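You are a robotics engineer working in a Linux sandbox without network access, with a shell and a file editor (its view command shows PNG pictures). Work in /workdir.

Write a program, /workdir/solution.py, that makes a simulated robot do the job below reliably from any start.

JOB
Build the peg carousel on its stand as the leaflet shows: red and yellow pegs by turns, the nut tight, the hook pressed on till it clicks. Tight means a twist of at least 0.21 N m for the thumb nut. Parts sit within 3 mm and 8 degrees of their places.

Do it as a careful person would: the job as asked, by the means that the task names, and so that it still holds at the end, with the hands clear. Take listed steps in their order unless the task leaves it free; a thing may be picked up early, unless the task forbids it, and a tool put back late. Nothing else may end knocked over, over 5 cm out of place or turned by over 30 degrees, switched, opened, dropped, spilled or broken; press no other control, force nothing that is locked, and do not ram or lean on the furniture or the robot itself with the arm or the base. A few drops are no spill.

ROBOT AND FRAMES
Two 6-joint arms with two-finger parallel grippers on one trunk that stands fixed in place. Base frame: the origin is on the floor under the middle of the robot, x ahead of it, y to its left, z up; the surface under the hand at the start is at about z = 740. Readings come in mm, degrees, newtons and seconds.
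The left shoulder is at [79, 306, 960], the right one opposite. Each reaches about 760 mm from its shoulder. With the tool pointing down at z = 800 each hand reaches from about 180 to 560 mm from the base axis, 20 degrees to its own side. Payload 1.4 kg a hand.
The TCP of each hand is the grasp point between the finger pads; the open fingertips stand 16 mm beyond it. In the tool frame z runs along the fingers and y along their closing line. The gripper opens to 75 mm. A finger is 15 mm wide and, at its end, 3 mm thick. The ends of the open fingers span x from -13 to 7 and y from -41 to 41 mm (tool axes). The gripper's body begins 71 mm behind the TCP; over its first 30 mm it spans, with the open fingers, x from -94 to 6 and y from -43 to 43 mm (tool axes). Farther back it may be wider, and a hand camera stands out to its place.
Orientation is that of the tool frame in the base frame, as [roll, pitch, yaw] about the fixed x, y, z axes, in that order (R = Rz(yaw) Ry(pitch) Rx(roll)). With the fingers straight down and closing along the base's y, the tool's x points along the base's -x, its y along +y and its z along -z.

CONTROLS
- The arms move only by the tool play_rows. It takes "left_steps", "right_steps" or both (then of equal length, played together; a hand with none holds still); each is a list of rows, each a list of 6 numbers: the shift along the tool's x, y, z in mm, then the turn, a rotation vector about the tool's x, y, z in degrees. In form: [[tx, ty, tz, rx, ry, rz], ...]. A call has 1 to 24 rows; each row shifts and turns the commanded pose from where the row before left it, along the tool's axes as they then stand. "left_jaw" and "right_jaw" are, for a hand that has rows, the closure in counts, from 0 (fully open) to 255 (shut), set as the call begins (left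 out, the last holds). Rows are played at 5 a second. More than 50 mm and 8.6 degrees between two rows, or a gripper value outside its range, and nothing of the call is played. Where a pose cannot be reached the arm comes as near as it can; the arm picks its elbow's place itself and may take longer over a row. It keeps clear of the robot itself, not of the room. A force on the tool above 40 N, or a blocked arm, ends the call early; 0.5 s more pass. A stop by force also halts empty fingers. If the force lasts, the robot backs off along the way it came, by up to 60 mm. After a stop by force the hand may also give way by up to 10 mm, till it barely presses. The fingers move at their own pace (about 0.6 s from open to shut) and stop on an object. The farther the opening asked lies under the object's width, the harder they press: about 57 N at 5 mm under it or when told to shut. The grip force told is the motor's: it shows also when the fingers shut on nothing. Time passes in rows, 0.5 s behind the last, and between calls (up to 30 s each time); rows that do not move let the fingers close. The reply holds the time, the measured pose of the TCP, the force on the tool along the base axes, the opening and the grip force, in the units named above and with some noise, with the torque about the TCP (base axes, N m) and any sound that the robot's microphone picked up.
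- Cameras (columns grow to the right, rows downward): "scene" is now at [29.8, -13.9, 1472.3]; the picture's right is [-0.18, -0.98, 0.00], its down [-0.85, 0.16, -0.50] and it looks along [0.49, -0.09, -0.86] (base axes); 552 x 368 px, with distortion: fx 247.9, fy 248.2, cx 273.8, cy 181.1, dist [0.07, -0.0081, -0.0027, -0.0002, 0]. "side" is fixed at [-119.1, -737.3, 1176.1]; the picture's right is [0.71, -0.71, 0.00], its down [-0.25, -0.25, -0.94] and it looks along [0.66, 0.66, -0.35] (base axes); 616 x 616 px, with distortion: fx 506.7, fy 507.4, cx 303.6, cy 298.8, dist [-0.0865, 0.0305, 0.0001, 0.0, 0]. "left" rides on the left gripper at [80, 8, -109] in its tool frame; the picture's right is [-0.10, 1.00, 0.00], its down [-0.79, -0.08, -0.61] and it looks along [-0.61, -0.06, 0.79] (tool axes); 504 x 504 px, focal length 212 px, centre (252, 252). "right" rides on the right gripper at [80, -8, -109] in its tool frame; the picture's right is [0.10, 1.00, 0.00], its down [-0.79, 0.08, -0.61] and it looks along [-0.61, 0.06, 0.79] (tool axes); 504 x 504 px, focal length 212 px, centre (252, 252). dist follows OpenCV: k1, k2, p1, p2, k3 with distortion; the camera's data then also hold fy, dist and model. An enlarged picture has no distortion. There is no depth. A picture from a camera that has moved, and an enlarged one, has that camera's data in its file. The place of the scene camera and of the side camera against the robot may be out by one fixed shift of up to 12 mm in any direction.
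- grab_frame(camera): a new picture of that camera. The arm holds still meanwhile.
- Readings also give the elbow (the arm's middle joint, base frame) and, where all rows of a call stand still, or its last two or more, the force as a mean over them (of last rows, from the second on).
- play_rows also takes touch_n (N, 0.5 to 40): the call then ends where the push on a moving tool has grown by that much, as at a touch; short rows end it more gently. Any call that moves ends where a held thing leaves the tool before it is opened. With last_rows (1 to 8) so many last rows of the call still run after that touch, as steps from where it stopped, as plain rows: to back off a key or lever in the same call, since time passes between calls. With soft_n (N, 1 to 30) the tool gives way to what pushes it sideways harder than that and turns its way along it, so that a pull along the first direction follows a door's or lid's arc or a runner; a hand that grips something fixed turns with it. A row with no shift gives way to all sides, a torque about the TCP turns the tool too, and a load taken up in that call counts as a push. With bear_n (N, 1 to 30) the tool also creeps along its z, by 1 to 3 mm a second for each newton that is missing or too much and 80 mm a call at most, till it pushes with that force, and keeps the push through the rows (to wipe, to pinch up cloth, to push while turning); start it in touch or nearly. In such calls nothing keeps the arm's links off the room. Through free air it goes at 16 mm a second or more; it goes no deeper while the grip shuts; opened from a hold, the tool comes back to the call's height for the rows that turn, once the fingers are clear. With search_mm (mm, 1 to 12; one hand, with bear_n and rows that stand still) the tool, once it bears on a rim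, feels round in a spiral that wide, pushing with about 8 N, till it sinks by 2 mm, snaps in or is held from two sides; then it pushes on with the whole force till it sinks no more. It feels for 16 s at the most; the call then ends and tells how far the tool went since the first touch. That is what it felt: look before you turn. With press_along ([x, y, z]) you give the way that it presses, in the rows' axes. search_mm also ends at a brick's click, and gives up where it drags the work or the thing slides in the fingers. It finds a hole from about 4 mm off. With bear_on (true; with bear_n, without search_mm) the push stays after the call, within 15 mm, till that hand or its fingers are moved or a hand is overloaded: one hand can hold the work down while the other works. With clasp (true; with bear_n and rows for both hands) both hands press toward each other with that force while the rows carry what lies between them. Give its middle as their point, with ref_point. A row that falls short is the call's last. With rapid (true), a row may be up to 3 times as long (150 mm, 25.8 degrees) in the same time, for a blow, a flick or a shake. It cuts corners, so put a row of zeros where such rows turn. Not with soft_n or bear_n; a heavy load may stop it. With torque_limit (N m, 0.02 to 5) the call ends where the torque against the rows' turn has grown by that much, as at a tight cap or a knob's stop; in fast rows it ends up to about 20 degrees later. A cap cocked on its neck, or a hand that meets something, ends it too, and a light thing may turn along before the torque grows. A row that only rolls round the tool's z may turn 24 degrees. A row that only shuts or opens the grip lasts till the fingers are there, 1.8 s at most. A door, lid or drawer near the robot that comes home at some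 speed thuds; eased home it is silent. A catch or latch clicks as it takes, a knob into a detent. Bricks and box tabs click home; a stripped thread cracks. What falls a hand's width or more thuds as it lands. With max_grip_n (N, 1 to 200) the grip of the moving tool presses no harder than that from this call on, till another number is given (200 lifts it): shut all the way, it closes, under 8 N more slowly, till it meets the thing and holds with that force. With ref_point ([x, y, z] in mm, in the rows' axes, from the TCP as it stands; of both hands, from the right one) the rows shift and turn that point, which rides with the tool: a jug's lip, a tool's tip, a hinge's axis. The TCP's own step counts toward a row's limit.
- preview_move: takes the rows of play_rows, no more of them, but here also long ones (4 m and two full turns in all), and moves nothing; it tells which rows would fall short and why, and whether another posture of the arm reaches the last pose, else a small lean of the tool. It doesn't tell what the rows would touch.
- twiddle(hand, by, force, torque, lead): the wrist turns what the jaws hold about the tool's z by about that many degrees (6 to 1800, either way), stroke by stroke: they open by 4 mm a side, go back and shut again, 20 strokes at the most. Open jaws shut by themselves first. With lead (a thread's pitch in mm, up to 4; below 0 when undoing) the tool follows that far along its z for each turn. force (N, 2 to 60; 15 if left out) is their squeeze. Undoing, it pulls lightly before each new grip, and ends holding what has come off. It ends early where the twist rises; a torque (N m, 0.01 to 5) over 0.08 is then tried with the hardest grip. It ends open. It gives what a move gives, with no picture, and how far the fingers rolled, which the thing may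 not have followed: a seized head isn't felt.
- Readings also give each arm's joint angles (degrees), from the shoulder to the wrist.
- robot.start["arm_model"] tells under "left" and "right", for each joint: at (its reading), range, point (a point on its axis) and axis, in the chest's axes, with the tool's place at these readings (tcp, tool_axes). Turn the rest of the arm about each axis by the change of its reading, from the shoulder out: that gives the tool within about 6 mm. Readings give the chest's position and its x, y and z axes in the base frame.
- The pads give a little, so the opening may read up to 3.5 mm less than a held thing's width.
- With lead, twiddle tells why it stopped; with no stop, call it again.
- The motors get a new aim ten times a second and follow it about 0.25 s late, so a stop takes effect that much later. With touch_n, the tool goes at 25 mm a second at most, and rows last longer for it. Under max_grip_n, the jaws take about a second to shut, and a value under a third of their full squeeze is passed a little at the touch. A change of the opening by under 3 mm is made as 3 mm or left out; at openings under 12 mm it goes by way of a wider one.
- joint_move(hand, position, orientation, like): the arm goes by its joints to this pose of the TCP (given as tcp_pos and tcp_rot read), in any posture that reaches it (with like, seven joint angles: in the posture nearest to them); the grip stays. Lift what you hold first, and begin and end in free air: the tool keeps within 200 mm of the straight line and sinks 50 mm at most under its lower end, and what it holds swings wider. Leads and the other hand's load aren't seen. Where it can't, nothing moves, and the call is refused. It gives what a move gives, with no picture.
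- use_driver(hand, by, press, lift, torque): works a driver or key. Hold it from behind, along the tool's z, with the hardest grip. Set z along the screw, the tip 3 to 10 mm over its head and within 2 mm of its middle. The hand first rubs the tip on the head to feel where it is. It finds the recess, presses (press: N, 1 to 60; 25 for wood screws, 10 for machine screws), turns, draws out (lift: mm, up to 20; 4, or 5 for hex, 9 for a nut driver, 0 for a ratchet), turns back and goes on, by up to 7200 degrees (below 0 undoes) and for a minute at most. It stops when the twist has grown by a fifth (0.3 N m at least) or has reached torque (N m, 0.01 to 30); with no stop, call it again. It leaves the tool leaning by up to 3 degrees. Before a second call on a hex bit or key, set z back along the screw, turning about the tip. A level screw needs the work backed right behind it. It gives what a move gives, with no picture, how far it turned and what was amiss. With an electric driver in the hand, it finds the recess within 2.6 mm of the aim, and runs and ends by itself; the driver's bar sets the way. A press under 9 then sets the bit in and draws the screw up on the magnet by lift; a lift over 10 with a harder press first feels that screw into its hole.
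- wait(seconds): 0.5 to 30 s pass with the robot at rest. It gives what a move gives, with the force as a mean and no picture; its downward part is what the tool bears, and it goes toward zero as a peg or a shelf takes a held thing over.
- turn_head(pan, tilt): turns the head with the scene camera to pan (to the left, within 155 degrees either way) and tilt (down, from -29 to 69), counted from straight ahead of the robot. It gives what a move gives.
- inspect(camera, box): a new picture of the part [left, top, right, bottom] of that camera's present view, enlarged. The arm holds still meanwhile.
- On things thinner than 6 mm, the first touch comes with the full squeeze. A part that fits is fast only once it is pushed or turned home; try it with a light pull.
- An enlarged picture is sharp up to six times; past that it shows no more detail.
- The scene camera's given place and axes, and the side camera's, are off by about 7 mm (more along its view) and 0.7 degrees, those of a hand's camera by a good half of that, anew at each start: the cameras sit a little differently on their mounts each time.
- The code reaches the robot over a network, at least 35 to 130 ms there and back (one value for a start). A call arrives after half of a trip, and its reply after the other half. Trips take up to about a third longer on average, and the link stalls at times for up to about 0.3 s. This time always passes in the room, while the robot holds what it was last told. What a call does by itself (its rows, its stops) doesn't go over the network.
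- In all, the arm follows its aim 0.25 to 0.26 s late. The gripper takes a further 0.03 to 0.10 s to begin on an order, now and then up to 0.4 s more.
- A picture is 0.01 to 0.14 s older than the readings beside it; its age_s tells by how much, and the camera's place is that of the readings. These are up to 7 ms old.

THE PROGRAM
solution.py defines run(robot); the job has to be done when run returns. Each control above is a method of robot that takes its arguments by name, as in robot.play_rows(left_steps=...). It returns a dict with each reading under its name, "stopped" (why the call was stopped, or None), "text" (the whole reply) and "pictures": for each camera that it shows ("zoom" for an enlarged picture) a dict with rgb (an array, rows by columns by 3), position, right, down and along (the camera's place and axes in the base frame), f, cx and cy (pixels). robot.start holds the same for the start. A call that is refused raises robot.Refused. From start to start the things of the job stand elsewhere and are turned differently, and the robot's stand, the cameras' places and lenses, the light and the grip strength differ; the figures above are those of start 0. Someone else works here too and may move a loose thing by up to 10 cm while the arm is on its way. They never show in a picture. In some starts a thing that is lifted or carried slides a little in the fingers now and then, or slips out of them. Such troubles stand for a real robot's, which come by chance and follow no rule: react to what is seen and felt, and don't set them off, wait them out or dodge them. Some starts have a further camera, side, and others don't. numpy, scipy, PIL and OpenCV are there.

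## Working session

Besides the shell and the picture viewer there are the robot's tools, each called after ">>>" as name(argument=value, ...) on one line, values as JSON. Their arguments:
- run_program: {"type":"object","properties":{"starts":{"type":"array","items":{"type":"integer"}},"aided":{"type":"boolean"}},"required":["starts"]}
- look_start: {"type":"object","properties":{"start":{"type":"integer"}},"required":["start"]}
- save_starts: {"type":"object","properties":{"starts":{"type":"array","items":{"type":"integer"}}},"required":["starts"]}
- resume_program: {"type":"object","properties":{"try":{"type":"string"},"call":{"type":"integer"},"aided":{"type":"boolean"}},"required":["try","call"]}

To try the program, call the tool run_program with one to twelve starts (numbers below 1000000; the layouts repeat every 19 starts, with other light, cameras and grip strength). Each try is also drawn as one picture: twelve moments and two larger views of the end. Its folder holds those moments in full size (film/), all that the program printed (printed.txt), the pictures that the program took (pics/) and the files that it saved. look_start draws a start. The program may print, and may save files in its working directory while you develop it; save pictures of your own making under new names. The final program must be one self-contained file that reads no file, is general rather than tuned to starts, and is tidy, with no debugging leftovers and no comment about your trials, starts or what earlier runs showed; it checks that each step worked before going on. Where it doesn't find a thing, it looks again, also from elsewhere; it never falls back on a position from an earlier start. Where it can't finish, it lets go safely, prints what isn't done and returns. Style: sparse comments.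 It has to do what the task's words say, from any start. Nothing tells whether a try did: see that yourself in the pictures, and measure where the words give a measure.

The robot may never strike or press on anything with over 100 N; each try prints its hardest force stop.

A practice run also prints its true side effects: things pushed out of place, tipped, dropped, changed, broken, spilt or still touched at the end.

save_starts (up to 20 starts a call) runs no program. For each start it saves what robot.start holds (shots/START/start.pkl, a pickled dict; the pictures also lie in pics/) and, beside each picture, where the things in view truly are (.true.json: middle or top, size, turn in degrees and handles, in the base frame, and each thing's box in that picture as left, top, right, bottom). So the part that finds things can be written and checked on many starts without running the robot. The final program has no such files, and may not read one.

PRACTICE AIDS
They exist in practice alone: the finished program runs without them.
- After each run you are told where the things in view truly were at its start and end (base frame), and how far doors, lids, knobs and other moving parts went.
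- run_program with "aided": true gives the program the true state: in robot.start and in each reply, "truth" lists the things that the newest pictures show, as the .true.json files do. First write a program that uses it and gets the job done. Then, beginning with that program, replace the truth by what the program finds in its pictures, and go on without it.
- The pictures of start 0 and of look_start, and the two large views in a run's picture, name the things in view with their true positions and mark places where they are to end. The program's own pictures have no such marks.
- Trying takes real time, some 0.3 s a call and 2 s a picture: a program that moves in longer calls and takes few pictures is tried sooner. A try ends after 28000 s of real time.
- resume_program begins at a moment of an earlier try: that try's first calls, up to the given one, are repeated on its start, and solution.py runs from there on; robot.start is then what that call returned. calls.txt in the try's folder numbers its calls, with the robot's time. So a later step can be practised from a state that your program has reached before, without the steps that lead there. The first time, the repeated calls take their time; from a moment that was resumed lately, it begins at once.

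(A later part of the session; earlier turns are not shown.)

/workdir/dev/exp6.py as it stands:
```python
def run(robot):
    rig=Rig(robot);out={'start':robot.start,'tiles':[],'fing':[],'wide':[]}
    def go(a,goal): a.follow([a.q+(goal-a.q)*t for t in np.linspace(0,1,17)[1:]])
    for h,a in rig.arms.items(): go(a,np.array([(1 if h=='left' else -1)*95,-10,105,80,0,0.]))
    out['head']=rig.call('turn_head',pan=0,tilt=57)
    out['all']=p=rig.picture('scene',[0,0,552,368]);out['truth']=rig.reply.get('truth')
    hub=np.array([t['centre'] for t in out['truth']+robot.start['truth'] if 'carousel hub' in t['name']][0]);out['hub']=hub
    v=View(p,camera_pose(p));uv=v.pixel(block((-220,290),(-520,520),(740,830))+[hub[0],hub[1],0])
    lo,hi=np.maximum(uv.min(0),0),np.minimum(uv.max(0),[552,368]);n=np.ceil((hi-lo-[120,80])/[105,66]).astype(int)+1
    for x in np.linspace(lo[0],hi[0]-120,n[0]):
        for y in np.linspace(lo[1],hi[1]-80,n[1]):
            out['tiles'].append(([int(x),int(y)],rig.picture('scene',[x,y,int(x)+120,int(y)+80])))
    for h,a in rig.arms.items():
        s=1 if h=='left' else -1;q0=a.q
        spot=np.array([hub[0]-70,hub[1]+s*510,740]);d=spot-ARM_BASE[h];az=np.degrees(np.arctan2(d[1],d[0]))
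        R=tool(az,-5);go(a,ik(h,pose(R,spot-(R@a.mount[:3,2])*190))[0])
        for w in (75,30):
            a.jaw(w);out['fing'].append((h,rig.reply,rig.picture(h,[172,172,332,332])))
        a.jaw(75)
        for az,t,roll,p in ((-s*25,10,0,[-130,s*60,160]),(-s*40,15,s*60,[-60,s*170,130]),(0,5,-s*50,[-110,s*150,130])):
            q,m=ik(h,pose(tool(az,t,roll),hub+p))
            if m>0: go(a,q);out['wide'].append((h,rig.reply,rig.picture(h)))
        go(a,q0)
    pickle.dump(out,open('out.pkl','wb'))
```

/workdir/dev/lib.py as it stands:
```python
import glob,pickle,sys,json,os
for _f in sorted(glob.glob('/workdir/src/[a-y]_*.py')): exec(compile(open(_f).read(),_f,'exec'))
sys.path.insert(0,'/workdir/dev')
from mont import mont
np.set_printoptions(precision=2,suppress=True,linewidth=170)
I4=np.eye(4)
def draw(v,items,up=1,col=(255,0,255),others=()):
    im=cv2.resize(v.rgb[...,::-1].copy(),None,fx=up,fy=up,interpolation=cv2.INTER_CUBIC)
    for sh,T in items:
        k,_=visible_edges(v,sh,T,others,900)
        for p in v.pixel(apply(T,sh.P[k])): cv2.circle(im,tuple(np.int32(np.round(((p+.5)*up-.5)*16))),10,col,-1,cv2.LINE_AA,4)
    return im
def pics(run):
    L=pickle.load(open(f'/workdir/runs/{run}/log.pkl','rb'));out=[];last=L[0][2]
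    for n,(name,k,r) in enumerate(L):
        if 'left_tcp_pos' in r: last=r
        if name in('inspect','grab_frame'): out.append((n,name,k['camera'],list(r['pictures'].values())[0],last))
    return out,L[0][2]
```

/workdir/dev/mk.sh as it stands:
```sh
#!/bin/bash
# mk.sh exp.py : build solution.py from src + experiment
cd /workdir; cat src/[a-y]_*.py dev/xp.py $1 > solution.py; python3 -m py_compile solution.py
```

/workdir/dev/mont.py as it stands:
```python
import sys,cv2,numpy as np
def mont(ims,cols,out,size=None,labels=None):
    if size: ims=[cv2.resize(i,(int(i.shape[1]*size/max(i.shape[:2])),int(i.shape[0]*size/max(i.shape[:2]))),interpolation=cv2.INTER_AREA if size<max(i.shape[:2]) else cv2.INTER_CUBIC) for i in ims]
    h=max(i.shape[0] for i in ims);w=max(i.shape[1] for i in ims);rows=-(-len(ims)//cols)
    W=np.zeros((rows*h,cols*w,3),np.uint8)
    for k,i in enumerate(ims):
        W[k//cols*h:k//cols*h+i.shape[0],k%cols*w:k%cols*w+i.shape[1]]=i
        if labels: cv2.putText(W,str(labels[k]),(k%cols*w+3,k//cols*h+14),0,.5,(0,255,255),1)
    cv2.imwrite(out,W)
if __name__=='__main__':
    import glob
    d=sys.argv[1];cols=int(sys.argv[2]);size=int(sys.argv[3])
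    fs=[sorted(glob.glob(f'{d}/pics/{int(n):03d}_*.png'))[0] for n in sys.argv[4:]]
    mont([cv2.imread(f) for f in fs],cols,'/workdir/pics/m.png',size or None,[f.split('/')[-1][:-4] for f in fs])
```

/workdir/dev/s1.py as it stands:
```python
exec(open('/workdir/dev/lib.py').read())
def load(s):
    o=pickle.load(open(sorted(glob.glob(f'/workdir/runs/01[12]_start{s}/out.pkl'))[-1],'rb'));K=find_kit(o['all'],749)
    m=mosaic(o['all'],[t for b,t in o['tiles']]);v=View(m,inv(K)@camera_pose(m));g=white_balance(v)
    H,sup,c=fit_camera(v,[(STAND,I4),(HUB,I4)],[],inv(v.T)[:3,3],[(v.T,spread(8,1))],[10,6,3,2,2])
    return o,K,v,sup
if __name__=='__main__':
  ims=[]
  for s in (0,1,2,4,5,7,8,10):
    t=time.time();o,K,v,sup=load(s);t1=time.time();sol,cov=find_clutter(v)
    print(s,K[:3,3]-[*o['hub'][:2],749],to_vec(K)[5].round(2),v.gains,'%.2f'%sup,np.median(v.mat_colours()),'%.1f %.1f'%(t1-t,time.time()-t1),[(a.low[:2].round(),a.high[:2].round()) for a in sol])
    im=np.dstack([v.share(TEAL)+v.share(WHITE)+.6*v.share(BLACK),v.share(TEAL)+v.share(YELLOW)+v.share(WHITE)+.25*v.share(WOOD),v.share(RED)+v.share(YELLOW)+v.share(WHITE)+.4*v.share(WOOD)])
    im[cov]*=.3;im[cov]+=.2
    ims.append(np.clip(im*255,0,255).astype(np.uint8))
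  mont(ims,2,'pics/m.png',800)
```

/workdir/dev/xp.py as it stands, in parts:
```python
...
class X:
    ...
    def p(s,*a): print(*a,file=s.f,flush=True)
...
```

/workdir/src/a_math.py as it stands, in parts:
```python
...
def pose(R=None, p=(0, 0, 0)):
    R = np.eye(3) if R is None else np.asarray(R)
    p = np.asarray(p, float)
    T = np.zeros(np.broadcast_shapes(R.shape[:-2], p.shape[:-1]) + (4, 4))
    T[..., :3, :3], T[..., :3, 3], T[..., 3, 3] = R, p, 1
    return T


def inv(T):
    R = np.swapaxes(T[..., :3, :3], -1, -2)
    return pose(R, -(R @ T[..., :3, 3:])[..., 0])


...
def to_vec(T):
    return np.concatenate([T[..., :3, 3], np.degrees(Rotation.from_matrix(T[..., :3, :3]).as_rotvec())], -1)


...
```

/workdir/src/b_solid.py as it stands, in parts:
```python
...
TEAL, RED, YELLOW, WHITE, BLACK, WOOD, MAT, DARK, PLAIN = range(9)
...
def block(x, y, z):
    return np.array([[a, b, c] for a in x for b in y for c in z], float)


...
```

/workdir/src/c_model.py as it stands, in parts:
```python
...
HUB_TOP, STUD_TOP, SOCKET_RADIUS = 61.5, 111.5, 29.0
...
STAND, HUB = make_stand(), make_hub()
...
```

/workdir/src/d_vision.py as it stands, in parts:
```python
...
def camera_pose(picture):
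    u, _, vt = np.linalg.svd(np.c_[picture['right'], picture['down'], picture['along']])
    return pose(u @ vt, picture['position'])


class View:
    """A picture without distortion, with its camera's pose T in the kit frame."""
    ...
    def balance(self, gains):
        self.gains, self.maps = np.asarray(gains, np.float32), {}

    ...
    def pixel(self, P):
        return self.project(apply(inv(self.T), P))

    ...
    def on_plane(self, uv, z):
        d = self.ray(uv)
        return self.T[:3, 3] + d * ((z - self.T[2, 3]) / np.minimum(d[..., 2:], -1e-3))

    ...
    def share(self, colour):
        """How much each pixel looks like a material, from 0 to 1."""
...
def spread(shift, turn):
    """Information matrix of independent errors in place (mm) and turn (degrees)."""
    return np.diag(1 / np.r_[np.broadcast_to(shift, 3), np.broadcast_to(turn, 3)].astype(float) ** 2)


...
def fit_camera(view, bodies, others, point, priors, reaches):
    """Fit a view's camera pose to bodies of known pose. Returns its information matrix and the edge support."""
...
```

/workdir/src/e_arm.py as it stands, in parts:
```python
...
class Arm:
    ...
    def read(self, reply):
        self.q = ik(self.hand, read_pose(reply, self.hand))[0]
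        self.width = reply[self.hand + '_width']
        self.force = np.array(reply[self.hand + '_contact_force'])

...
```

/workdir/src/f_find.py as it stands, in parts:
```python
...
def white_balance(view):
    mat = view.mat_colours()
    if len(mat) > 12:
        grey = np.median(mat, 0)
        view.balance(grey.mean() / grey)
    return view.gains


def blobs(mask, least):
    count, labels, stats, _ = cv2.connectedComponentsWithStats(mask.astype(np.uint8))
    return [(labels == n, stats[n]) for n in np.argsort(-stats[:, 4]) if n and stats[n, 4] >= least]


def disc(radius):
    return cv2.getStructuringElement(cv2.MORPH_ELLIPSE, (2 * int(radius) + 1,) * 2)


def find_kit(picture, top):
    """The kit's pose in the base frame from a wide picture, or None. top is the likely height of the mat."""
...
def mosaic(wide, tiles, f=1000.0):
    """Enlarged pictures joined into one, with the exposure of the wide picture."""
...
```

```bash
cd /workdir; cat > dev/s2.py <<'E'
exec(open('/workdir/dev/lib.py').read())
ims=[]
for s in (0,1,2,4,5,7,8,10):
    o=pickle.load(open(f'runs/011_start{s}/out.pkl','rb'));p=o['all'];top=749
    camera = camera_pose(p);view = View(p, camera)
    grey = view.image[(view.image.min(2) > 60) & (view.image.max(2) < 240)].mean(0)
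    view.balance((grey.mean() / grey) ** 0.6)
    places=[]
    for mask, _ in blobs(cv2.morphologyEx(view.share(TEAL), cv2.MORPH_CLOSE, disc(2)) > 0.4, 60):
        P = view.on_plane(np.argwhere(mask)[:, ::-1], top + HUB_TOP - 4)
        places.append((np.abs(P.std(0)[:2] - 23).sum(), P.mean(0)))
    places.sort(key=lambda p:p[0])
    print(s,p['rgb'].shape,p['f'],o['hub'],[(round(a),b[:2].round()) for a,b in places[:3]])
    place=places[0][1]
    view = View(p, inv(pose(None, [*place[:2], top])) @ camera);white_balance(view)
    _, support, count = fit_camera(view, [(STAND, STILL), (HUB, STILL)], [], inv(view.T)[:3,3],[(view.T, spread(8, [0.7, 0.7, 6]))], [8, 5, 3, 2])
    print('  ',support,count,to_vec(camera@inv(view.T)))
    u=view.pixel(np.zeros(3)).astype(int)
    ims.append(draw(view,[(STAND,I4),(HUB,I4)],3)[max(0,u[1]*3-170):u[1]*3+170,max(0,u[0]*3-400):u[0]*3+400])
mont(ims,2,'pics/m.png')
E
python3 dev/s2.py
```

```text
0 (372, 552, 3) 259.6 [ 560. -100.  828.] [(1, array([ 564., -104.])), (7, array([979., -61.])), (12, array([600., 752.]))]
   0.7392222979384501 769 [ 567.2  -104.11  746.05    0.17    0.05    0.13]
1 (372, 552, 3) 290.0 [ 510. -100.  828.] [(2, array([ 587., -392.])), (6, array([934., 164.])), (12, array([581., 748.]))]
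   0.11548398488311146 757 [ 585.99 -392.56  748.89   -0.06   -0.01    0.59]
2 (372, 552, 3) 218.8 [560.   0. 828.] [(3, array([567.,   6.])), (8, array([ 580., -285.])), (11, array([603., 804.]))]
   0.801376989019674 759 [566.13   5.88 753.79  -0.15   0.05  -0.42]
4 (372, 552, 3) 259.2 [510.  50. 828.] [(1, array([ 517., -270.])), (2, array([503.,  29.])), (7, array([912., 286.]))]
   0.23065891124200585 809 [ 510.26 -267.21  745.53    0.01    0.09    0.82]
5 (372, 552, 3) 230.1 [460. 200. 828.] [(2, array([468., 212.])), (4, array([579., -74.])), (7, array([867., 441.]))]
   0.7476975986682345 770 [472.91 214.14 741.45  -0.13  -0.13   0.5 ]
7 (372, 552, 3) 215.3 [510.  50. 828.] [(1, array([ 600., -221.])), (2, array([520.,  43.])), (9, array([952., 186.]))]
   0.15735230420808996 710 [ 595.81 -220.88  745.66   -0.1     0.02    1.87]
8 (372, 552, 3) 242.8 [ 510. -100.  828.] [(2, array([ 502., -105.])), (4, array([ 618., -346.])), (8, array([958., 116.]))]
   0.732826456413175 776 [ 500.73 -104.54  751.98   -0.15    0.39   -0.82]
10 (372, 552, 3) 226.7 [510. -50. 828.] [(1, array([ 596., -318.])), (3, array([535., -50.])), (10, array([974.,  20.]))]
   0.1335022521138337 742 [ 597.01 -316.7   748.08   -0.04   -0.1     0.01]
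```

```bash
cd /workdir; cat > dev/s2.py <<'E'
exec(open('/workdir/dev/lib.py').read())
ims=[]
for s in (1,10):
    o=pickle.load(open(f'runs/011_start{s}/out.pkl','rb'));p=o['all'];top=749
    camera = camera_pose(p);view = View(p, camera)
    grey = view.image[(view.image.min(2) > 60) & (view.image.max(2) < 240)].mean(0)
    view.balance((grey.mean() / grey) ** 0.6);print(view.gains)
    u=view.pixel(o['hub']-[0,0,25]).astype(int);print(view.rgb[u[1]+5,u[0]-8:u[0]+8:3])
    ims+=[view.rgb[...,::-1],np.uint8(255*np.dstack([view.share(TEAL)]*3))]
mont(ims,2,'pics/m.png',800)
E
python3 dev/s2.py
```

```text
[0.92 1.   1.11]
[[ 96 208 203]
 [ 94 206 199]
 [ 81 195 189]
 [ 74 184 176]
 [ 89 181 175]
 [ 81 189 182]]
[0.95 0.99 1.07]
[[178 150 106]
 [197 178 136]
 [ 92 133 120]
 [ 80 167 168]
 [136 156 131]
 [184 162 122]]
```

View /workdir/pics/m.png

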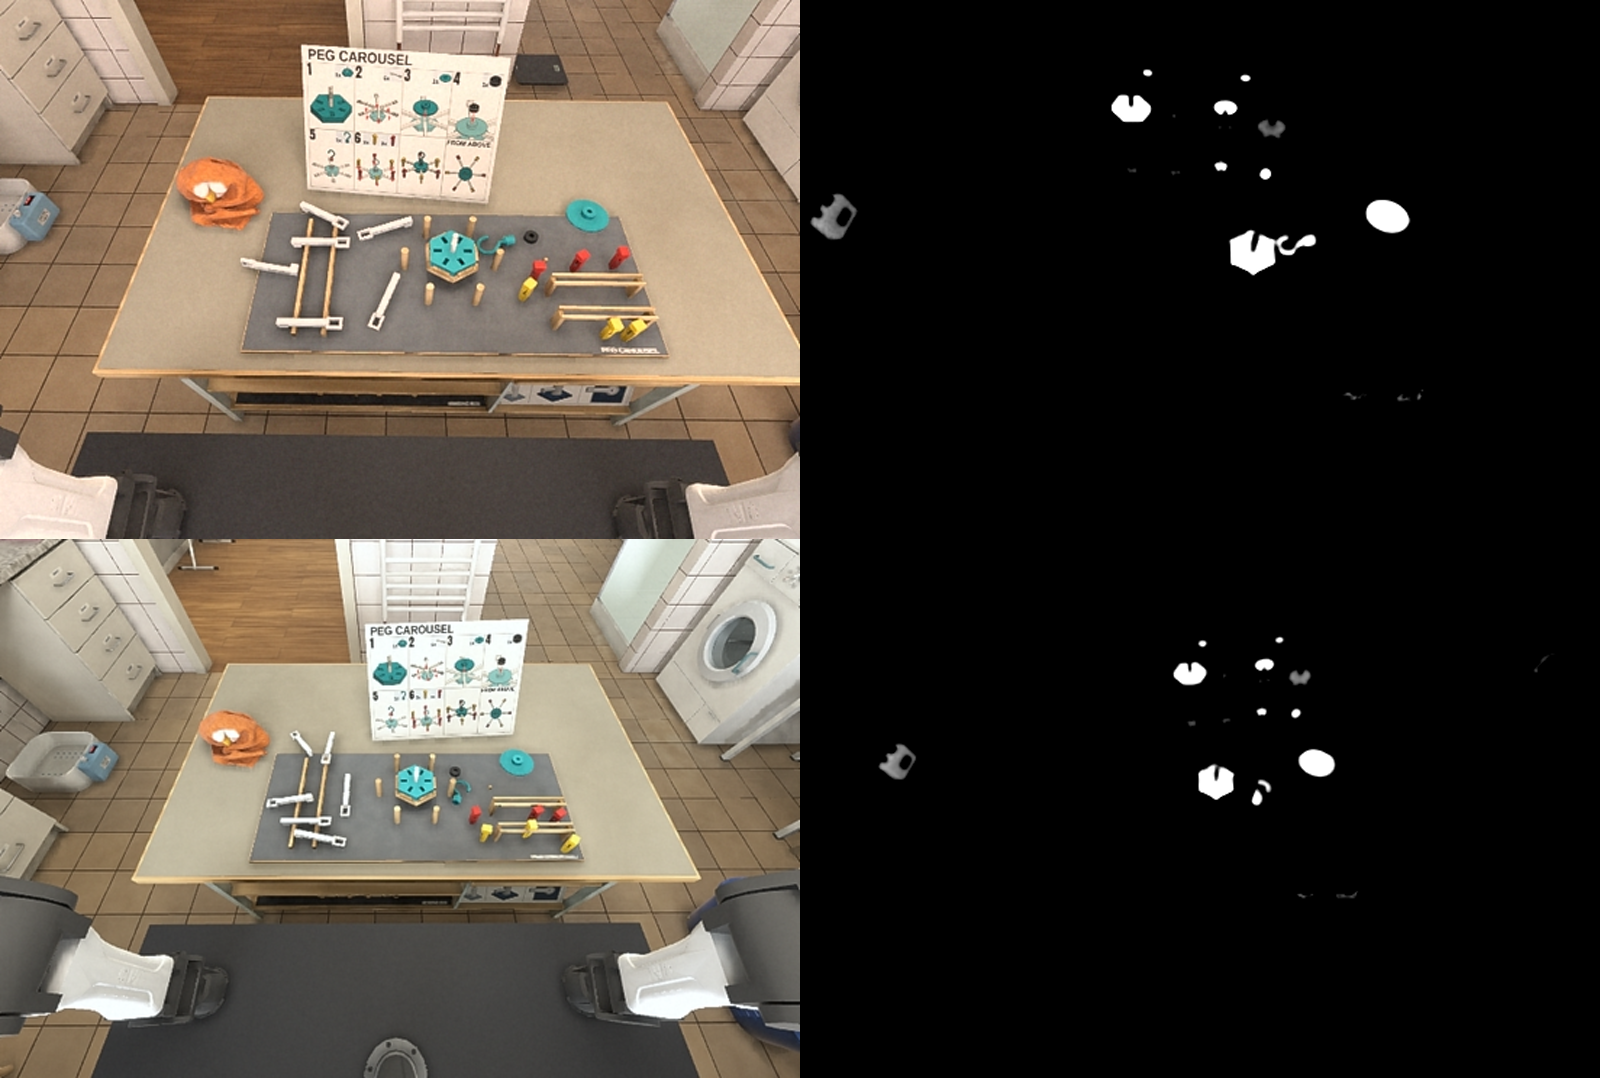

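```bash
cd /workdir; python3 - <<'E'
import re
s=open('src/f_find.py').read()
s=s.replace("""    for mask, _ in blobs(cv2.morphologyEx(view.share(TEAL), cv2.MORPH_CLOSE, disc(2)) > 0.4, 60):
""","""    teal = cv2.morphologyEx(cv2.morphologyEx(view.share(TEAL), cv2.MORPH_CLOSE, disc(2)), cv2.MORPH_OPEN, disc(view.f / 55))
    for mask, _ in blobs(teal > 0.4, 60):
""")
open('src/f_find.py','w').write(s)
s=open('dev/exp6.py').read()
s=s.replace("""hub=np.array([t['centre'] for t in out['truth']+robot.start['truth'] if 'carousel hub' in t['name']][0]);out['hub']=hub""","""hub=find_kit(p,749)[:3,3]+[0,0,79];out['hub']=hub""")
open('dev/exp6.py','w').write(s)
E
python3 dev/s1.py && dev/mk.sh dev/exp6.py
```

```text
0 [ 7.23 -4.11 -2.97] 0.11 [0.95 0.98 1.07] 0.80 129.62651 0.5 0.1 [(array([ 186., -322.]), array([360., 116.])), (array([100., 419.]), array([332., 591.]))]
1 [-11.91  -7.68   0.  ] -0.57 [0.93 1.   1.08] 0.79 120.65571 0.5 0.1 [(array([ 178., -121.]), array([371., 325.])), (array([100., 420.]), array([326., 591.]))]
2 [6.18 5.9  4.76] -0.41 [0.98 0.99 1.03] 0.82 106.51728 0.4 0.1 [(array([ 188., -262.]), array([398., 187.])), (array([101., 420.]), array([329., 591.]))]
4 [ -8.5  -22.34   1.97] -0.49 [1.05 1.   0.96] 0.84 121.13097 0.5 0.1 [(array([ 185., -155.]), array([394., 293.])), (array([ 99., 420.]), array([322., 591.]))]
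5 [12.91 14.13 -7.52] 0.49 [1.03 0.99 0.98] 0.83 104.340515 0.4 0.2 [(array([ 190., -202.]), array([358., 237.])), (array([ 99., 421.]), array([321., 592.]))]
7 [ 8.43 -7.72  5.66] -0.39 [0.95 0.99 1.07] 0.78 125.87182 0.4 0.1 [(array([ 200., -253.]), array([355., 184.])), (array([100., 420.]), array([323., 591.]))]
8 [-9.33 -4.53  3.01] -0.81 [0.94 0.99 1.08] 0.79 126.47153 0.4 0.1 [(array([ 170., -165.]), array([393., 286.])), (array([100., 419.]), array([325., 591.]))]
10 [18.37  3.93 11.01] -0.04 [1.   0.98 1.02] 0.79 126.01701 0.5 0.1 [(array([ 193., -313.]), array([372., 130.])), (array([ 99., 419.]), array([326., 591.]))]
```

>>> run_program(starts=[3,6,9,11,12,13,14,15,16,17,18], aided=true)

```text
start 3: the program ran to its end; ended at 62 s after 40 calls; force stops 0; side effects: none; picture: runs/012_start3/film.png
truly, at the start (base frame, mm): carousel arm middle [376.0, 141.0, 755.0], turned -179.0 degrees; carousel arm middle [539.0, 372.0, 755.0], turned 1.0 degrees; carousel arm middle [467.0, 266.0, 763.0], turned -90.0 degrees; carousel arm middle [674.0, 322.0, 750.0], turned 112.0 degrees; carousel arm middle [381.0, 278.0, 763.0], turned 151.0 degrees; carousel arm middle [597.0, 145.0, 755.0], turned -137.0 degrees; hub cover middle [648.0, -304.0, 757.0], turned -160.0 degrees; red hanging peg middle [436.0, -168.0, 781.0], turned -150.0 degrees; red hanging peg middle [499.0, -279.0, 781.0], turned 83.0 degrees; red hanging peg middle [502.0, -360.0, 781.0], turned 97.0 degrees; yellow hanging peg middle [368.0, -191.0, 787.0], turned 101.0 degrees; yellow hanging peg middle [385.0, -270.0, 787.0], turned -90.0 degrees; yellow hanging peg middle [387.0, -367.0, 781.0], turned 171.0 degrees; thumb nut middle [552.0, -213.0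, 754.0], turned 174.0 degrees; swivel hook middle [519.0, -135.0, 756.0], turned -33.0 degrees
truly, at the end (base frame, mm): carousel arm middle [376.0, 141.0, 755.0], turned -179.0 degrees; carousel arm middle [539.0, 372.0, 755.0], turned 1.0 degrees; carousel arm middle [467.0, 266.0, 763.0], turned -90.0 degrees; carousel arm middle [674.0, 322.0, 750.0], turned 112.0 degrees; carousel arm middle [381.0, 278.0, 763.0], turned 151.0 degrees; carousel arm middle [597.0, 145.0, 755.0], turned -137.0 degrees; hub cover middle [648.0, -304.0, 757.0], turned -160.0 degrees; red hanging peg middle [436.0, -168.0, 781.0], turned -150.0 degrees; red hanging peg middle [499.0, -279.0, 781.0], turned 83.0 degrees; red hanging peg middle [502.0, -360.0, 781.0], turned 97.0 degrees; yellow hanging peg middle [368.0, -191.0, 787.0], turned 101.0 degrees; yellow hanging peg middle [385.0, -270.0, 787.0], turned -90.0 degrees; yellow hanging peg middle [387.0, -367.0, 781.0], turned 171.0 degrees; thumb nut middle [552.0, -213.0, 754.0], turned 174.0 degrees; swivel hook middle [519.0, -135.0, 756.0], turned -33.0 degrees

start 6: the program ran to its end; ended at 63 s after 40 calls; force stops 0; side effects: none; picture: runs/012_start6/film.png
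truly, at the start (base frame, mm): carousel arm middle [510.0, 420.0, 755.0], turned -171.0 degrees; carousel arm middle [504.0, 193.0, 755.0], turned -176.0 degrees; carousel arm middle [614.0, 175.0, 755.0], turned -87.0 degrees; carousel arm middle [413.0, 298.0, 763.0], turned 81.0 degrees; carousel arm middle [559.0, 316.0, 763.0], turned -90.0 degrees; carousel arm middle [671.0, 397.0, 753.0], turned 61.0 degrees; hub cover middle [616.0, -182.0, 757.0], turned 176.0 degrees; red hanging peg middle [475.0, -56.0, 781.0], turned -139.0 degrees; red hanging peg middle [455.0, -220.0, 787.0], turned -90.0 degrees; red hanging peg middle [455.0, -270.0, 787.0], turned -90.0 degrees; yellow hanging peg middle [410.0, -87.0, 781.0], turned -50.0 degrees; yellow hanging peg middle [385.0, -220.0, 787.0], turned -90.0 degrees; yellow hanging peg middle [385.0, -270.0, 787.0], turned -90.0 degrees; thumb nut middle [593.0, -78.0, 754.0], turned -113.0 degrees; swivel hook middle [518.0, -175.0, 756.0], turned 34.0 degrees
truly, at the end (base frame, mm): carousel arm middle [510.0, 420.0, 755.0], turned -171.0 degrees; carousel arm middle [504.0, 193.0, 755.0], turned -176.0 degrees; carousel arm middle [614.0, 175.0, 755.0], turned -87.0 degrees; carousel arm middle [413.0, 298.0, 763.0], turned 81.0 degrees; carousel arm middle [559.0, 316.0, 763.0], turned -90.0 degrees; carousel arm middle [671.0, 397.0, 753.0], turned 61.0 degrees; hub cover middle [616.0, -182.0, 757.0], turned 176.0 degrees; red hanging peg middle [475.0, -56.0, 781.0], turned -139.0 degrees; red hanging peg middle [455.0, -220.0, 787.0], turned -90.0 degrees; red hanging peg middle [455.0, -270.0, 787.0], turned -90.0 degrees; yellow hanging peg middle [410.0, -87.0, 781.0], turned -50.0 degrees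; yellow hanging peg middle [385.0, -220.0, 787.0], turned -90.0 degrees; yellow hanging peg middle [385.0, -270.0, 787.0], turned -90.0 degrees; thumb nut middle [593.0, -78.0, 754.0], turned -113.0 degrees; swivel hook middle [518.0, -175.0, 756.0], turned 34.0 degrees

start 9: the program ran to its end; ended at 56 s after 34 calls; force stops 0; side effects: none; picture: runs/012_start9/film.png
truly, at the start (base frame, mm): carousel arm middle [425.0, 266.0, 763.0], turned -90.0 degrees; carousel arm middle [489.0, 262.0, 763.0], turned 101.0 degrees; carousel arm middle [671.0, 133.0, 755.0], turned 86.0 degrees; carousel arm middle [577.0, 374.0, 755.0], turned 60.0 degrees; carousel arm middle [709.0, 291.0, 752.0], turned -27.0 degrees; carousel arm middle [526.0, 130.0, 755.0], turned 173.0 degrees; hub cover middle [678.0, -295.0, 757.0], turned 2.0 degrees; red hanging peg middle [485.0, -189.0, 787.0], turned 125.0 degrees; red hanging peg middle [548.0, -282.0, 781.0], turned -167.0 degrees; red hanging peg middle [545.0, -344.0, 781.0], turned 131.0 degrees; yellow hanging peg middle [466.0, -238.0, 781.0], turned -157.0 degrees; yellow hanging peg middle [378.0, -286.0, 781.0], turned -176.0 degrees; yellow hanging peg middle [405.0, -372.0, 781.0], turned -142.0 degrees; thumb nut middle [650.0, -200.0, 754.0], turned -90.0 degrees; swivel hook middle [570.0, -117.0, 756.0], turned -54.0 degrees
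truly, at the end (base frame, mm): carousel arm middle [425.0, 266.0, 763.0], turned -90.0 degrees; carousel arm middle [489.0, 262.0, 763.0], turned 101.0 degrees; carousel arm middle [671.0, 133.0, 755.0], turned 86.0 degrees; carousel arm middle [577.0, 374.0, 755.0], turned 60.0 degrees; carousel arm middle [709.0, 291.0, 752.0], turned -27.0 degrees; carousel arm middle [526.0, 130.0, 755.0], turned 173.0 degrees; hub cover middle [678.0, -295.0, 757.0], turned 2.0 degrees; red hanging peg middle [485.0, -189.0, 787.0], turned 125.0 degrees; red hanging peg middle [548.0, -282.0, 781.0], turned -167.0 degrees; red hanging peg middle [545.0, -344.0, 781.0], turned 131.0 degrees; yellow hanging peg middle [466.0, -238.0, 781.0], turned -157.0 degrees; yellow hanging peg middle [378.0, -286.0, 781.0], turned -176.0 degrees; yellow hanging peg middle [405.0, -372.0, 781.0], turned -142.0 degrees; thumb nut middle [650.0, -200.0, 754.0], turned -90.0 degrees; swivel hook middle [570.0, -117.0, 756.0], turned -54.0 degrees

start 11: the program ran to its end; ended at 61 s after 44 calls; force stops 0; side effects: none; picture: runs/012_start11/film.png
truly, at the start (base frame, mm): carousel arm middle [464.0, 186.0, 755.0], turned -161.0 degrees; carousel arm middle [421.0, 316.0, 763.0], turned -90.0 degrees; carousel arm middle [467.0, 316.0, 763.0], turned -90.0 degrees; carousel arm middle [513.0, 316.0, 763.0], turned -90.0 degrees; carousel arm middle [612.0, 165.0, 755.0], turned -10.0 degrees; carousel arm middle [641.0, 322.0, 750.0], turned -179.0 degrees; hub cover middle [640.0, -265.0, 757.0], turned 86.0 degrees; red hanging peg middle [511.0, -80.0, 781.0], turned -161.0 degrees; red hanging peg middle [492.0, -233.0, 781.0], turned -106.0 degrees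; red hanging peg middle [455.0, -270.0, 787.0], turned -90.0 degrees; yellow hanging peg middle [370.0, -73.0, 781.0], turned -156.0 degrees; yellow hanging peg middle [383.0, -224.0, 757.0], turned -98.0 degrees; yellow hanging peg middle [385.0, -270.0, 787.0], turned -90.0 degrees; thumb nut middle [612.0, -94.0, 754.0], turned -139.0 degrees; swivel hook middle [560.0, -173.0, 756.0], turned 75.0 degrees
truly, at the end (base frame, mm): carousel arm middle [464.0, 186.0, 755.0], turned -161.0 degrees; carousel arm middle [421.0, 316.0, 763.0], turned -90.0 degrees; carousel arm middle [467.0, 316.0, 763.0], turned -90.0 degrees; carousel arm middle [513.0, 316.0, 763.0], turned -90.0 degrees; carousel arm middle [612.0, 165.0, 755.0], turned -10.0 degrees; carousel arm middle [641.0, 322.0, 750.0], turned -179.0 degrees; hub cover middle [640.0, -265.0, 757.0], turned 86.0 degrees; red hanging peg middle [511.0, -80.0, 781.0], turned -161.0 degrees; red hanging peg middle [492.0, -233.0, 781.0], turned -106.0 degrees; red hanging peg middle [455.0, -270.0, 787.0], turned -90.0 degrees; yellow hanging peg middle [370.0, -73.0, 781.0], turned -156.0 degrees; yellow hanging peg middle [383.0, -224.0, 757.0], turned -98.0 degrees; yellow hanging peg middle [385.0, -270.0, 787.0], turned -90.0 degrees; thumb nut middle [612.0, -94.0, 754.0], turned -139.0 degrees; swivel hook middle [560.0, -173.0, 756.0], turned 75.0 degrees

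start 12: the program ran to its end; ended at 59 s after 38 calls; force stops 0; side effects: none; picture: runs/012_start12/film.png
truly, at the start (base frame, mm): carousel arm middle [425.0, 266.0, 763.0], turned -90.0 degrees; carousel arm middle [471.0, 266.0, 763.0], turned -90.0 degrees; carousel arm middle [539.0, 160.0, 755.0], turned -70.0 degrees; carousel arm middle [657.0, 119.0, 755.0], turned 133.0 degrees; carousel arm middle [588.0, 361.0, 755.0], turned 19.0 degrees; carousel arm middle [720.0, 285.0, 752.0], turned 70.0 degrees; hub cover middle [793.0, -302.0, 748.0], turned 47.0 degrees; red hanging peg middle [503.0, -170.0, 781.0], turned 170.0 degrees; red hanging peg middle [460.0, -267.0, 781.0], turned -90.0 degrees; red hanging peg middle [526.0, -363.0, 781.0], turned -175.0 degrees; yellow hanging peg middle [428.0, -155.0, 781.0], turned 104.0 degrees; yellow hanging peg middle [391.0, -277.0, 781.0], turned -111.0 degrees; yellow hanging peg middle [434.0, -368.0, 781.0], turned 99.0 degrees; thumb nut middle [595.0, -120.0, 754.0], turned -119.0 degrees; swivel hook middle [559.0, -197.0, 757.0], turned 159.0 degrees; carousel hub middle [560.0, 0.0, 828.0], turned -90.0 degrees
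truly, at the end (base frame, mm): carousel arm middle [425.0, 266.0, 763.0], turned -90.0 degrees; carousel arm middle [471.0, 266.0, 763.0], turned -90.0 degrees; carousel arm middle [539.0, 160.0, 755.0], turned -70.0 degrees; carousel arm middle [657.0, 119.0, 755.0], turned 133.0 degrees; carousel arm middle [588.0, 361.0, 755.0], turned 19.0 degrees; carousel arm middle [720.0, 285.0, 752.0], turned 70.0 degrees; hub cover middle [793.0, -302.0, 748.0], turned 47.0 degrees; red hanging peg middle [503.0, -170.0, 781.0], turned 170.0 degrees; red hanging peg middle [460.0, -267.0, 781.0], turned -90.0 degrees; red hanging peg middle [526.0, -363.0, 781.0], turned -175.0 degrees; yellow hanging peg middle [428.0, -155.0, 781.0], turned 104.0 degrees; yellow hanging peg middle [391.0, -277.0, 781.0], turned -111.0 degrees; yellow hanging peg middle [434.0, -368.0, 781.0], turned 99.0 degrees; thumb nut middle [595.0, -120.0, 754.0], turned -119.0 degrees; swivel hook middle [559.0, -197.0, 757.0], turned 159.0 degrees

start 13: the program ran to its end; ended at 59 s after 38 calls; force stops 0; side effects: none; picture: runs/012_start13/film.png
truly, at the start (base frame, mm): carousel arm middle [442.0, 217.0, 755.0], turned 88.0 degrees; carousel arm middle [380.0, 428.0, 755.0], turned 36.0 degrees; carousel arm middle [618.0, 362.0, 760.0], turned 6.0 degrees; carousel arm middle [515.0, 412.0, 760.0], turned 82.0 degrees; carousel arm middle [547.0, 250.0, 755.0], turned 35.0 degrees; carousel arm middle [643.0, 284.0, 755.0], turned -88.0 degrees; hub cover middle [621.0, -214.0, 757.0], turned -44.0 degrees; red hanging peg middle [455.0, -120.0, 787.0], turned -90.0 degrees; red hanging peg middle [479.0, -155.0, 781.0], turned 80.0 degrees; red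 hanging peg middle [467.0, -210.0, 757.0], turned -88.0 degrees; yellow hanging peg middle [366.0, -74.0, 781.0], turned -30.0 degrees; yellow hanging peg middle [333.0, -184.0, 781.0], turned 5.0 degrees; yellow hanging peg middle [429.0, -215.0, 781.0], turned -73.0 degrees; thumb nut middle [566.0, -4.0, 754.0], turned 94.0 degrees; swivel hook middle [504.0, -99.0, 756.0], turned -53.0 degrees
truly, at the end (base frame, mm): carousel arm middle [442.0, 217.0, 755.0], turned 88.0 degrees; carousel arm middle [380.0, 428.0, 755.0], turned 36.0 degrees; carousel arm middle [618.0, 362.0, 760.0], turned 6.0 degrees; carousel arm middle [515.0, 412.0, 760.0], turned 82.0 degrees; carousel arm middle [547.0, 250.0, 755.0], turned 35.0 degrees; carousel arm middle [643.0, 284.0, 755.0], turned -88.0 degrees; hub cover middle [621.0, -214.0, 757.0], turned -44.0 degrees; red hanging peg middle [455.0, -120.0, 787.0], turned -90.0 degrees; red hanging peg middle [479.0, -155.0, 781.0], turned 80.0 degrees; red hanging peg middle [467.0, -210.0, 757.0], turned -88.0 degrees; yellow hanging peg middle [366.0, -74.0, 781.0], turned -30.0 degrees; yellow hanging peg middle [333.0, -184.0, 781.0], turned 5.0 degrees; yellow hanging peg middle [429.0, -215.0, 781.0], turned -73.0 degrees; thumb nut middle [566.0, -4.0, 754.0], turned 94.0 degrees; swivel hook middle [504.0, -99.0, 756.0], turned -53.0 degrees

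start 14: the program ran to its end; ended at 51 s after 34 calls; force stops 0; side effects: none; picture: runs/012_start14/film.png
truly, at the start (base frame, mm): carousel arm middle [425.0, 216.0, 763.0], turned -90.0 degrees; carousel arm middle [499.0, 263.0, 760.0], turned 111.0 degrees; carousel arm middle [566.0, 76.0, 755.0], turned -21.0 degrees; carousel arm middle [563.0, 216.0, 763.0], turned -90.0 degrees; carousel arm middle [609.0, 216.0, 763.0], turned -90.0 degrees; carousel arm middle [711.0, 178.0, 759.0], turned -109.0 degrees; hub cover middle [675.0, -337.0, 757.0], turned 167.0 degrees; red hanging peg middle [504.0, -163.0, 781.0], turned 48.0 degrees; red hanging peg middle [535.0, -319.0, 781.0], turned -147.0 degrees; red hanging peg middle [505.0, -370.0, 787.0], turned -90.0 degrees; yellow hanging peg middle [460.0, -256.0, 781.0], turned 106.0 degrees; yellow hanging peg middle [376.0, -322.0, 758.0], turned -180.0 degrees; yellow hanging peg middle [464.0, -359.0, 781.0], turned -103.0 degrees; thumb nut middle [643.0, -216.0, 754.0], turned -58.0 degrees; swivel hook middle [628.0, -156.0, 756.0], turned -153.0 degrees
truly, at the end (base frame, mm): carousel arm middle [425.0, 216.0, 763.0], turned -90.0 degrees; carousel arm middle [499.0, 263.0, 760.0], turned 111.0 degrees; carousel arm middle [566.0, 76.0, 755.0], turned -21.0 degrees; carousel arm middle [563.0, 216.0, 763.0], turned -90.0 degrees; carousel arm middle [609.0, 216.0, 763.0], turned -90.0 degrees; carousel arm middle [711.0, 178.0, 759.0], turned -109.0 degrees; hub cover middle [675.0, -337.0, 757.0], turned 167.0 degrees; red hanging peg middle [504.0, -163.0, 781.0], turned 48.0 degrees; red hanging peg middle [535.0, -319.0, 781.0], turned -147.0 degrees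; red hanging peg middle [505.0, -370.0, 787.0], turned -90.0 degrees; yellow hanging peg middle [460.0, -256.0, 781.0], turned 106.0 degrees; yellow hanging peg middle [376.0, -322.0, 758.0], turned -180.0 degrees; yellow hanging peg middle [464.0, -359.0, 781.0], turned -103.0 degrees; thumb nut middle [643.0, -216.0, 754.0], turned -58.0 degrees; swivel hook middle [628.0, -156.0, 756.0], turned -153.0 degrees

start 15: the program ran to its end; ended at 62 s after 39 calls; force stops 0; side effects: none; picture: runs/012_start15/film.png
truly, at the start (base frame, mm): carousel arm middle [374.0, 311.0, 755.0], turned -178.0 degrees; carousel arm middle [378.0, 415.0, 763.0], turned -90.0 degrees; carousel arm middle [467.0, 416.0, 763.0], turned -90.0 degrees; carousel arm middle [519.0, 304.0, 755.0], turned 152.0 degrees; carousel arm middle [546.0, 448.0, 763.0], turned -80.0 degrees; carousel arm middle [632.0, 450.0, 758.0], turned 132.0 degrees; hub cover middle [743.0, -130.0, 748.0], turned 72.0 degrees; red hanging peg middle [466.0, -16.0, 781.0], turned 10.0 degrees; red hanging peg middle [506.0, -147.0, 781.0], turned 54.0 degrees; red hanging peg middle [455.0, -170.0, 787.0], turned -90.0 degrees; yellow hanging peg middle [365.0, -26.0, 781.0], turned -56.0 degrees; yellow hanging peg middle [336.0, -100.0, 781.0], turned -15.0 degrees; yellow hanging peg middle [421.0, -208.0, 781.0], turned -89.0 degrees; thumb nut middle [586.0, -68.0, 754.0], turned -124.0 degrees; swivel hook middle [560.0, 52.0, 756.0], turned 97.0 degrees
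truly, at the end (base frame, mm): carousel arm middle [374.0, 311.0, 755.0], turned -178.0 degrees; carousel arm middle [378.0, 415.0, 763.0], turned -90.0 degrees; carousel arm middle [467.0, 416.0, 763.0], turned -90.0 degrees; carousel arm middle [519.0, 304.0, 755.0], turned 152.0 degrees; carousel arm middle [546.0, 448.0, 763.0], turned -80.0 degrees; carousel arm middle [632.0, 450.0, 758.0], turned 132.0 degrees; hub cover middle [743.0, -130.0, 748.0], turned 72.0 degrees; red hanging peg middle [466.0, -16.0, 781.0], turned 10.0 degrees; red hanging peg middle [506.0, -147.0, 781.0], turned 54.0 degrees; red hanging peg middle [455.0, -170.0, 787.0], turned -90.0 degrees; yellow hanging peg middle [365.0, -26.0, 781.0], turned -56.0 degrees; yellow hanging peg middle [336.0, -100.0, 781.0], turned -15.0 degrees; yellow hanging peg middle [421.0, -208.0, 781.0], turned -89.0 degrees; thumb nut middle [586.0, -68.0, 754.0], turned -124.0 degrees; swivel hook middle [560.0, 52.0, 756.0], turned 97.0 degrees

start 16: the program ran to its end; ended at 57 s after 36 calls; force stops 0; side effects: none; picture: runs/012_start16/film.png
truly, at the start (base frame, mm): carousel arm middle [521.0, 160.0, 755.0], turned 6.0 degrees; carousel arm middle [425.0, 249.0, 762.0], turned 145.0 degrees; carousel arm middle [646.0, 121.0, 755.0], turned -74.0 degrees; carousel arm middle [473.0, 366.0, 755.0], turned -177.0 degrees; carousel arm middle [566.0, 253.0, 763.0], turned 30.0 degrees; carousel arm middle [671.0, 320.0, 762.0], turned -93.0 degrees; hub cover middle [635.0, -300.0, 757.0], turned -90.0 degrees; red hanging peg middle [489.0, -149.0, 781.0], turned -17.0 degrees; red hanging peg middle [537.0, -264.0, 781.0], turned -23.0 degrees; red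 hanging peg middle [554.0, -353.0, 781.0], turned -63.0 degrees; yellow hanging peg middle [458.0, -231.0, 781.0], turned 9.0 degrees; yellow hanging peg middle [392.0, -247.0, 781.0], turned -67.0 degrees; yellow hanging peg middle [435.0, -320.0, 787.0], turned -90.0 degrees; thumb nut middle [650.0, -200.0, 754.0], turned -90.0 degrees; swivel hook middle [630.0, -107.0, 756.0], turned 166.0 degrees
truly, at the end (base frame, mm): carousel arm middle [521.0, 160.0, 755.0], turned 6.0 degrees; carousel arm middle [425.0, 249.0, 762.0], turned 145.0 degrees; carousel arm middle [646.0, 121.0, 755.0], turned -74.0 degrees; carousel arm middle [473.0, 366.0, 755.0], turned -177.0 degrees; carousel arm middle [566.0, 253.0, 763.0], turned 30.0 degrees; carousel arm middle [671.0, 320.0, 762.0], turned -93.0 degrees; hub cover middle [635.0, -300.0, 757.0], turned -90.0 degrees; red hanging peg middle [489.0, -149.0, 781.0], turned -17.0 degrees; red hanging peg middle [537.0, -264.0, 781.0], turned -23.0 degrees; red hanging peg middle [554.0, -353.0, 781.0], turned -63.0 degrees; yellow hanging peg middle [458.0, -231.0, 781.0], turned 9.0 degrees; yellow hanging peg middle [392.0, -247.0, 781.0], turned -67.0 degrees; yellow hanging peg middle [435.0, -320.0, 787.0], turned -90.0 degrees; thumb nut middle [650.0, -200.0, 754.0], turned -90.0 degrees; swivel hook middle [630.0, -107.0, 756.0], turned 166.0 degrees

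start 17: the program ran to its end; ended at 39 s after 34 calls; force stops 0; side effects: none; picture: runs/012_start17/film.png
truly, at the start (base frame, mm): carousel arm middle [275.0, 516.0, 763.0], turned -90.0 degrees; carousel arm middle [366.0, 388.0, 755.0], turned 32.0 degrees; carousel arm middle [367.0, 516.0, 763.0], turned -90.0 degrees; carousel arm middle [524.0, 518.0, 754.0], turned -17.0 degrees; carousel arm middle [447.0, 622.0, 755.0], turned 11.0 degrees; carousel arm middle [483.0, 413.0, 755.0], turned 106.0 degrees; hub cover middle [673.0, 0.0, 748.0], turned 19.0 degrees; red hanging peg middle [331.0, 26.0, 757.0], turned -173.0 degrees; red hanging peg middle [410.0, -49.0, 781.0], turned -59.0 degrees; red hanging peg middle [355.0, -70.0, 787.0], turned -90.0 degrees; yellow hanging peg middle [260.0, 69.0, 781.0], turned 176.0 degrees; yellow hanging peg middle [242.0, -23.0, 781.0], turned -163.0 degrees; yellow hanging peg middle [266.0, -106.0, 786.0], turned -48.0 degrees; thumb nut middle [494.0, 108.0, 754.0], turned -59.0 degrees; swivel hook middle [428.0, 145.0, 756.0], turned 112.0 degrees; carousel hub middle [410.0, 250.0, 828.0], turned -90.0 degrees
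truly, at the end (base frame, mm): carousel arm middle [275.0, 516.0, 763.0], turned -90.0 degrees; carousel arm middle [366.0, 388.0, 755.0], turned 32.0 degrees; carousel arm middle [367.0, 516.0, 763.0], turned -90.0 degrees; carousel arm middle [524.0, 518.0, 754.0], turned -17.0 degrees; carousel arm middle [447.0, 622.0, 755.0], turned 11.0 degrees; carousel arm middle [483.0, 413.0, 755.0], turned 106.0 degrees; hub cover middle [673.0, 0.0, 748.0], turned 19.0 degrees; red hanging peg middle [331.0, 26.0, 757.0], turned -173.0 degrees; red hanging peg middle [410.0, -49.0, 781.0], turned -59.0 degrees; red hanging peg middle [355.0, -70.0, 787.0], turned -90.0 degrees; yellow hanging peg middle [260.0, 69.0, 781.0], turned 176.0 degrees; yellow hanging peg middle [242.0, -23.0, 781.0], turned -163.0 degrees; yellow hanging peg middle [266.0, -106.0, 786.0], turned -48.0 degrees; thumb nut middle [494.0, 108.0, 754.0], turned -59.0 degrees; swivel hook middle [428.0, 145.0, 756.0], turned 112.0 degrees

start 18: the program ran to its end; ended at 63 s after 38 calls; force stops 0; side effects: none; picture: runs/012_start18/film.png
truly, at the start (base frame, mm): carousel arm middle [375.0, 216.0, 763.0], turned -90.0 degrees; carousel arm middle [421.0, 216.0, 763.0], turned -90.0 degrees; carousel arm middle [486.0, 269.0, 762.0], turned -112.0 degrees; carousel arm middle [695.0, 293.0, 751.0], turned 94.0 degrees; carousel arm middle [579.0, 171.0, 758.0], turned -177.0 degrees; carousel arm middle [538.0, 101.0, 755.0], turned 3.0 degrees; hub cover middle [585.0, -350.0, 757.0], turned -90.0 degrees; red hanging peg middle [455.0, -270.0, 787.0], turned -90.0 degrees; red hanging peg middle [434.0, -324.0, 781.0], turned 178.0 degrees; red hanging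 peg middle [440.0, -438.0, 781.0], turned 99.0 degrees; yellow hanging peg middle [397.0, -216.0, 781.0], turned 135.0 degrees; yellow hanging peg middle [385.0, -320.0, 787.0], turned -90.0 degrees; yellow hanging peg middle [359.0, -396.0, 781.0], turned -109.0 degrees; thumb nut middle [600.0, -250.0, 754.0], turned -90.0 degrees; swivel hook middle [530.0, -250.0, 789.0], turned -90.0 degrees
truly, at the end (base frame, mm): carousel arm middle [375.0, 216.0, 763.0], turned -90.0 degrees; carousel arm middle [421.0, 216.0, 763.0], turned -90.0 degrees; carousel arm middle [486.0, 269.0, 762.0], turned -112.0 degrees; carousel arm middle [695.0, 293.0, 751.0], turned 94.0 degrees; carousel arm middle [579.0, 171.0, 758.0], turned -177.0 degrees; carousel arm middle [538.0, 101.0, 755.0], turned 3.0 degrees; hub cover middle [585.0, -350.0, 757.0], turned -90.0 degrees; red hanging peg middle [455.0, -270.0, 787.0], turned -90.0 degrees; red hanging peg middle [434.0, -324.0, 781.0], turned 178.0 degrees; red hanging peg middle [440.0, -438.0, 781.0], turned 99.0 degrees; yellow hanging peg middle [397.0, -216.0, 781.0], turned 135.0 degrees; yellow hanging peg middle [385.0, -320.0, 787.0], turned -90.0 degrees; yellow hanging peg middle [359.0, -396.0, 781.0], turned -109.0 degrees; thumb nut middle [600.0, -250.0, 754.0], turned -90.0 degrees; swivel hook middle [530.0, -250.0, 789.0], turned -90.0 degrees
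```

```bash
cd /workdir; cat > dev/s1.py <<'E'
exec(open('/workdir/dev/lib.py').read())
def load(s):
    o=pickle.load(open(sorted(glob.glob(f'/workdir/runs/01[12]_start{s}/out.pkl'))[-1],'rb'));K=find_kit(o['all'],749)
    m=mosaic(o['all'],[t for b,t in o['tiles']]);v=View(m,inv(K)@camera_pose(m));g=white_balance(v)
    H,sup,c=fit_camera(v,[(STAND,I4),(HUB,I4)],[],inv(v.T)[:3,3],[(v.T,spread(8,1))],[10,6,3,2,2])
    return o,K,v,sup
HUBS={0:(560,-100),1:(510,-100),8:(510,-100),2:(560,0),9:(560,0),12:(560,0),16:(560,0),3:(510,0),4:(510,50),6:(510,50),7:(510,50),11:(510,50),5:(460,200),10:(510,-50),18:(510,-50),13:(510,100),14:(560,-50),15:(510,150),17:(410,250)}
if __name__=='__main__':
  ims=[]
  for s in range(19):
    o,K,v,sup=load(s);print(s,'%.2f'%sup,end='; ')
    uv=v.pixel(block((-215,260),(-420,430),(0,40)));lo=np.maximum(uv.min(0),0).astype(int);hi=uv.max(0).astype(int)
    ims.append(np.clip(v.rgb[lo[1]:hi[1],lo[0]:hi[0],::-1],0,255).astype(np.uint8))
  mont(ims[:10],2,'pics/m.png',950,list(range(10)));mont(ims[10:],2,'pics/m2.png',950,list(range(10,19)))
E
python3 dev/s1.py
```

```text
0 0.80; 1 0.79; 2 0.82; 3 0.82; 4 0.84; 5 0.83; 6 0.82; 7 0.78; 8 0.79; 9 0.84; 10 0.79; 11 0.84; 12 0.83; 13 0.85; 14 0.82; 15 0.83; 16 0.84; 17 0.84; 18 0.81; 
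```

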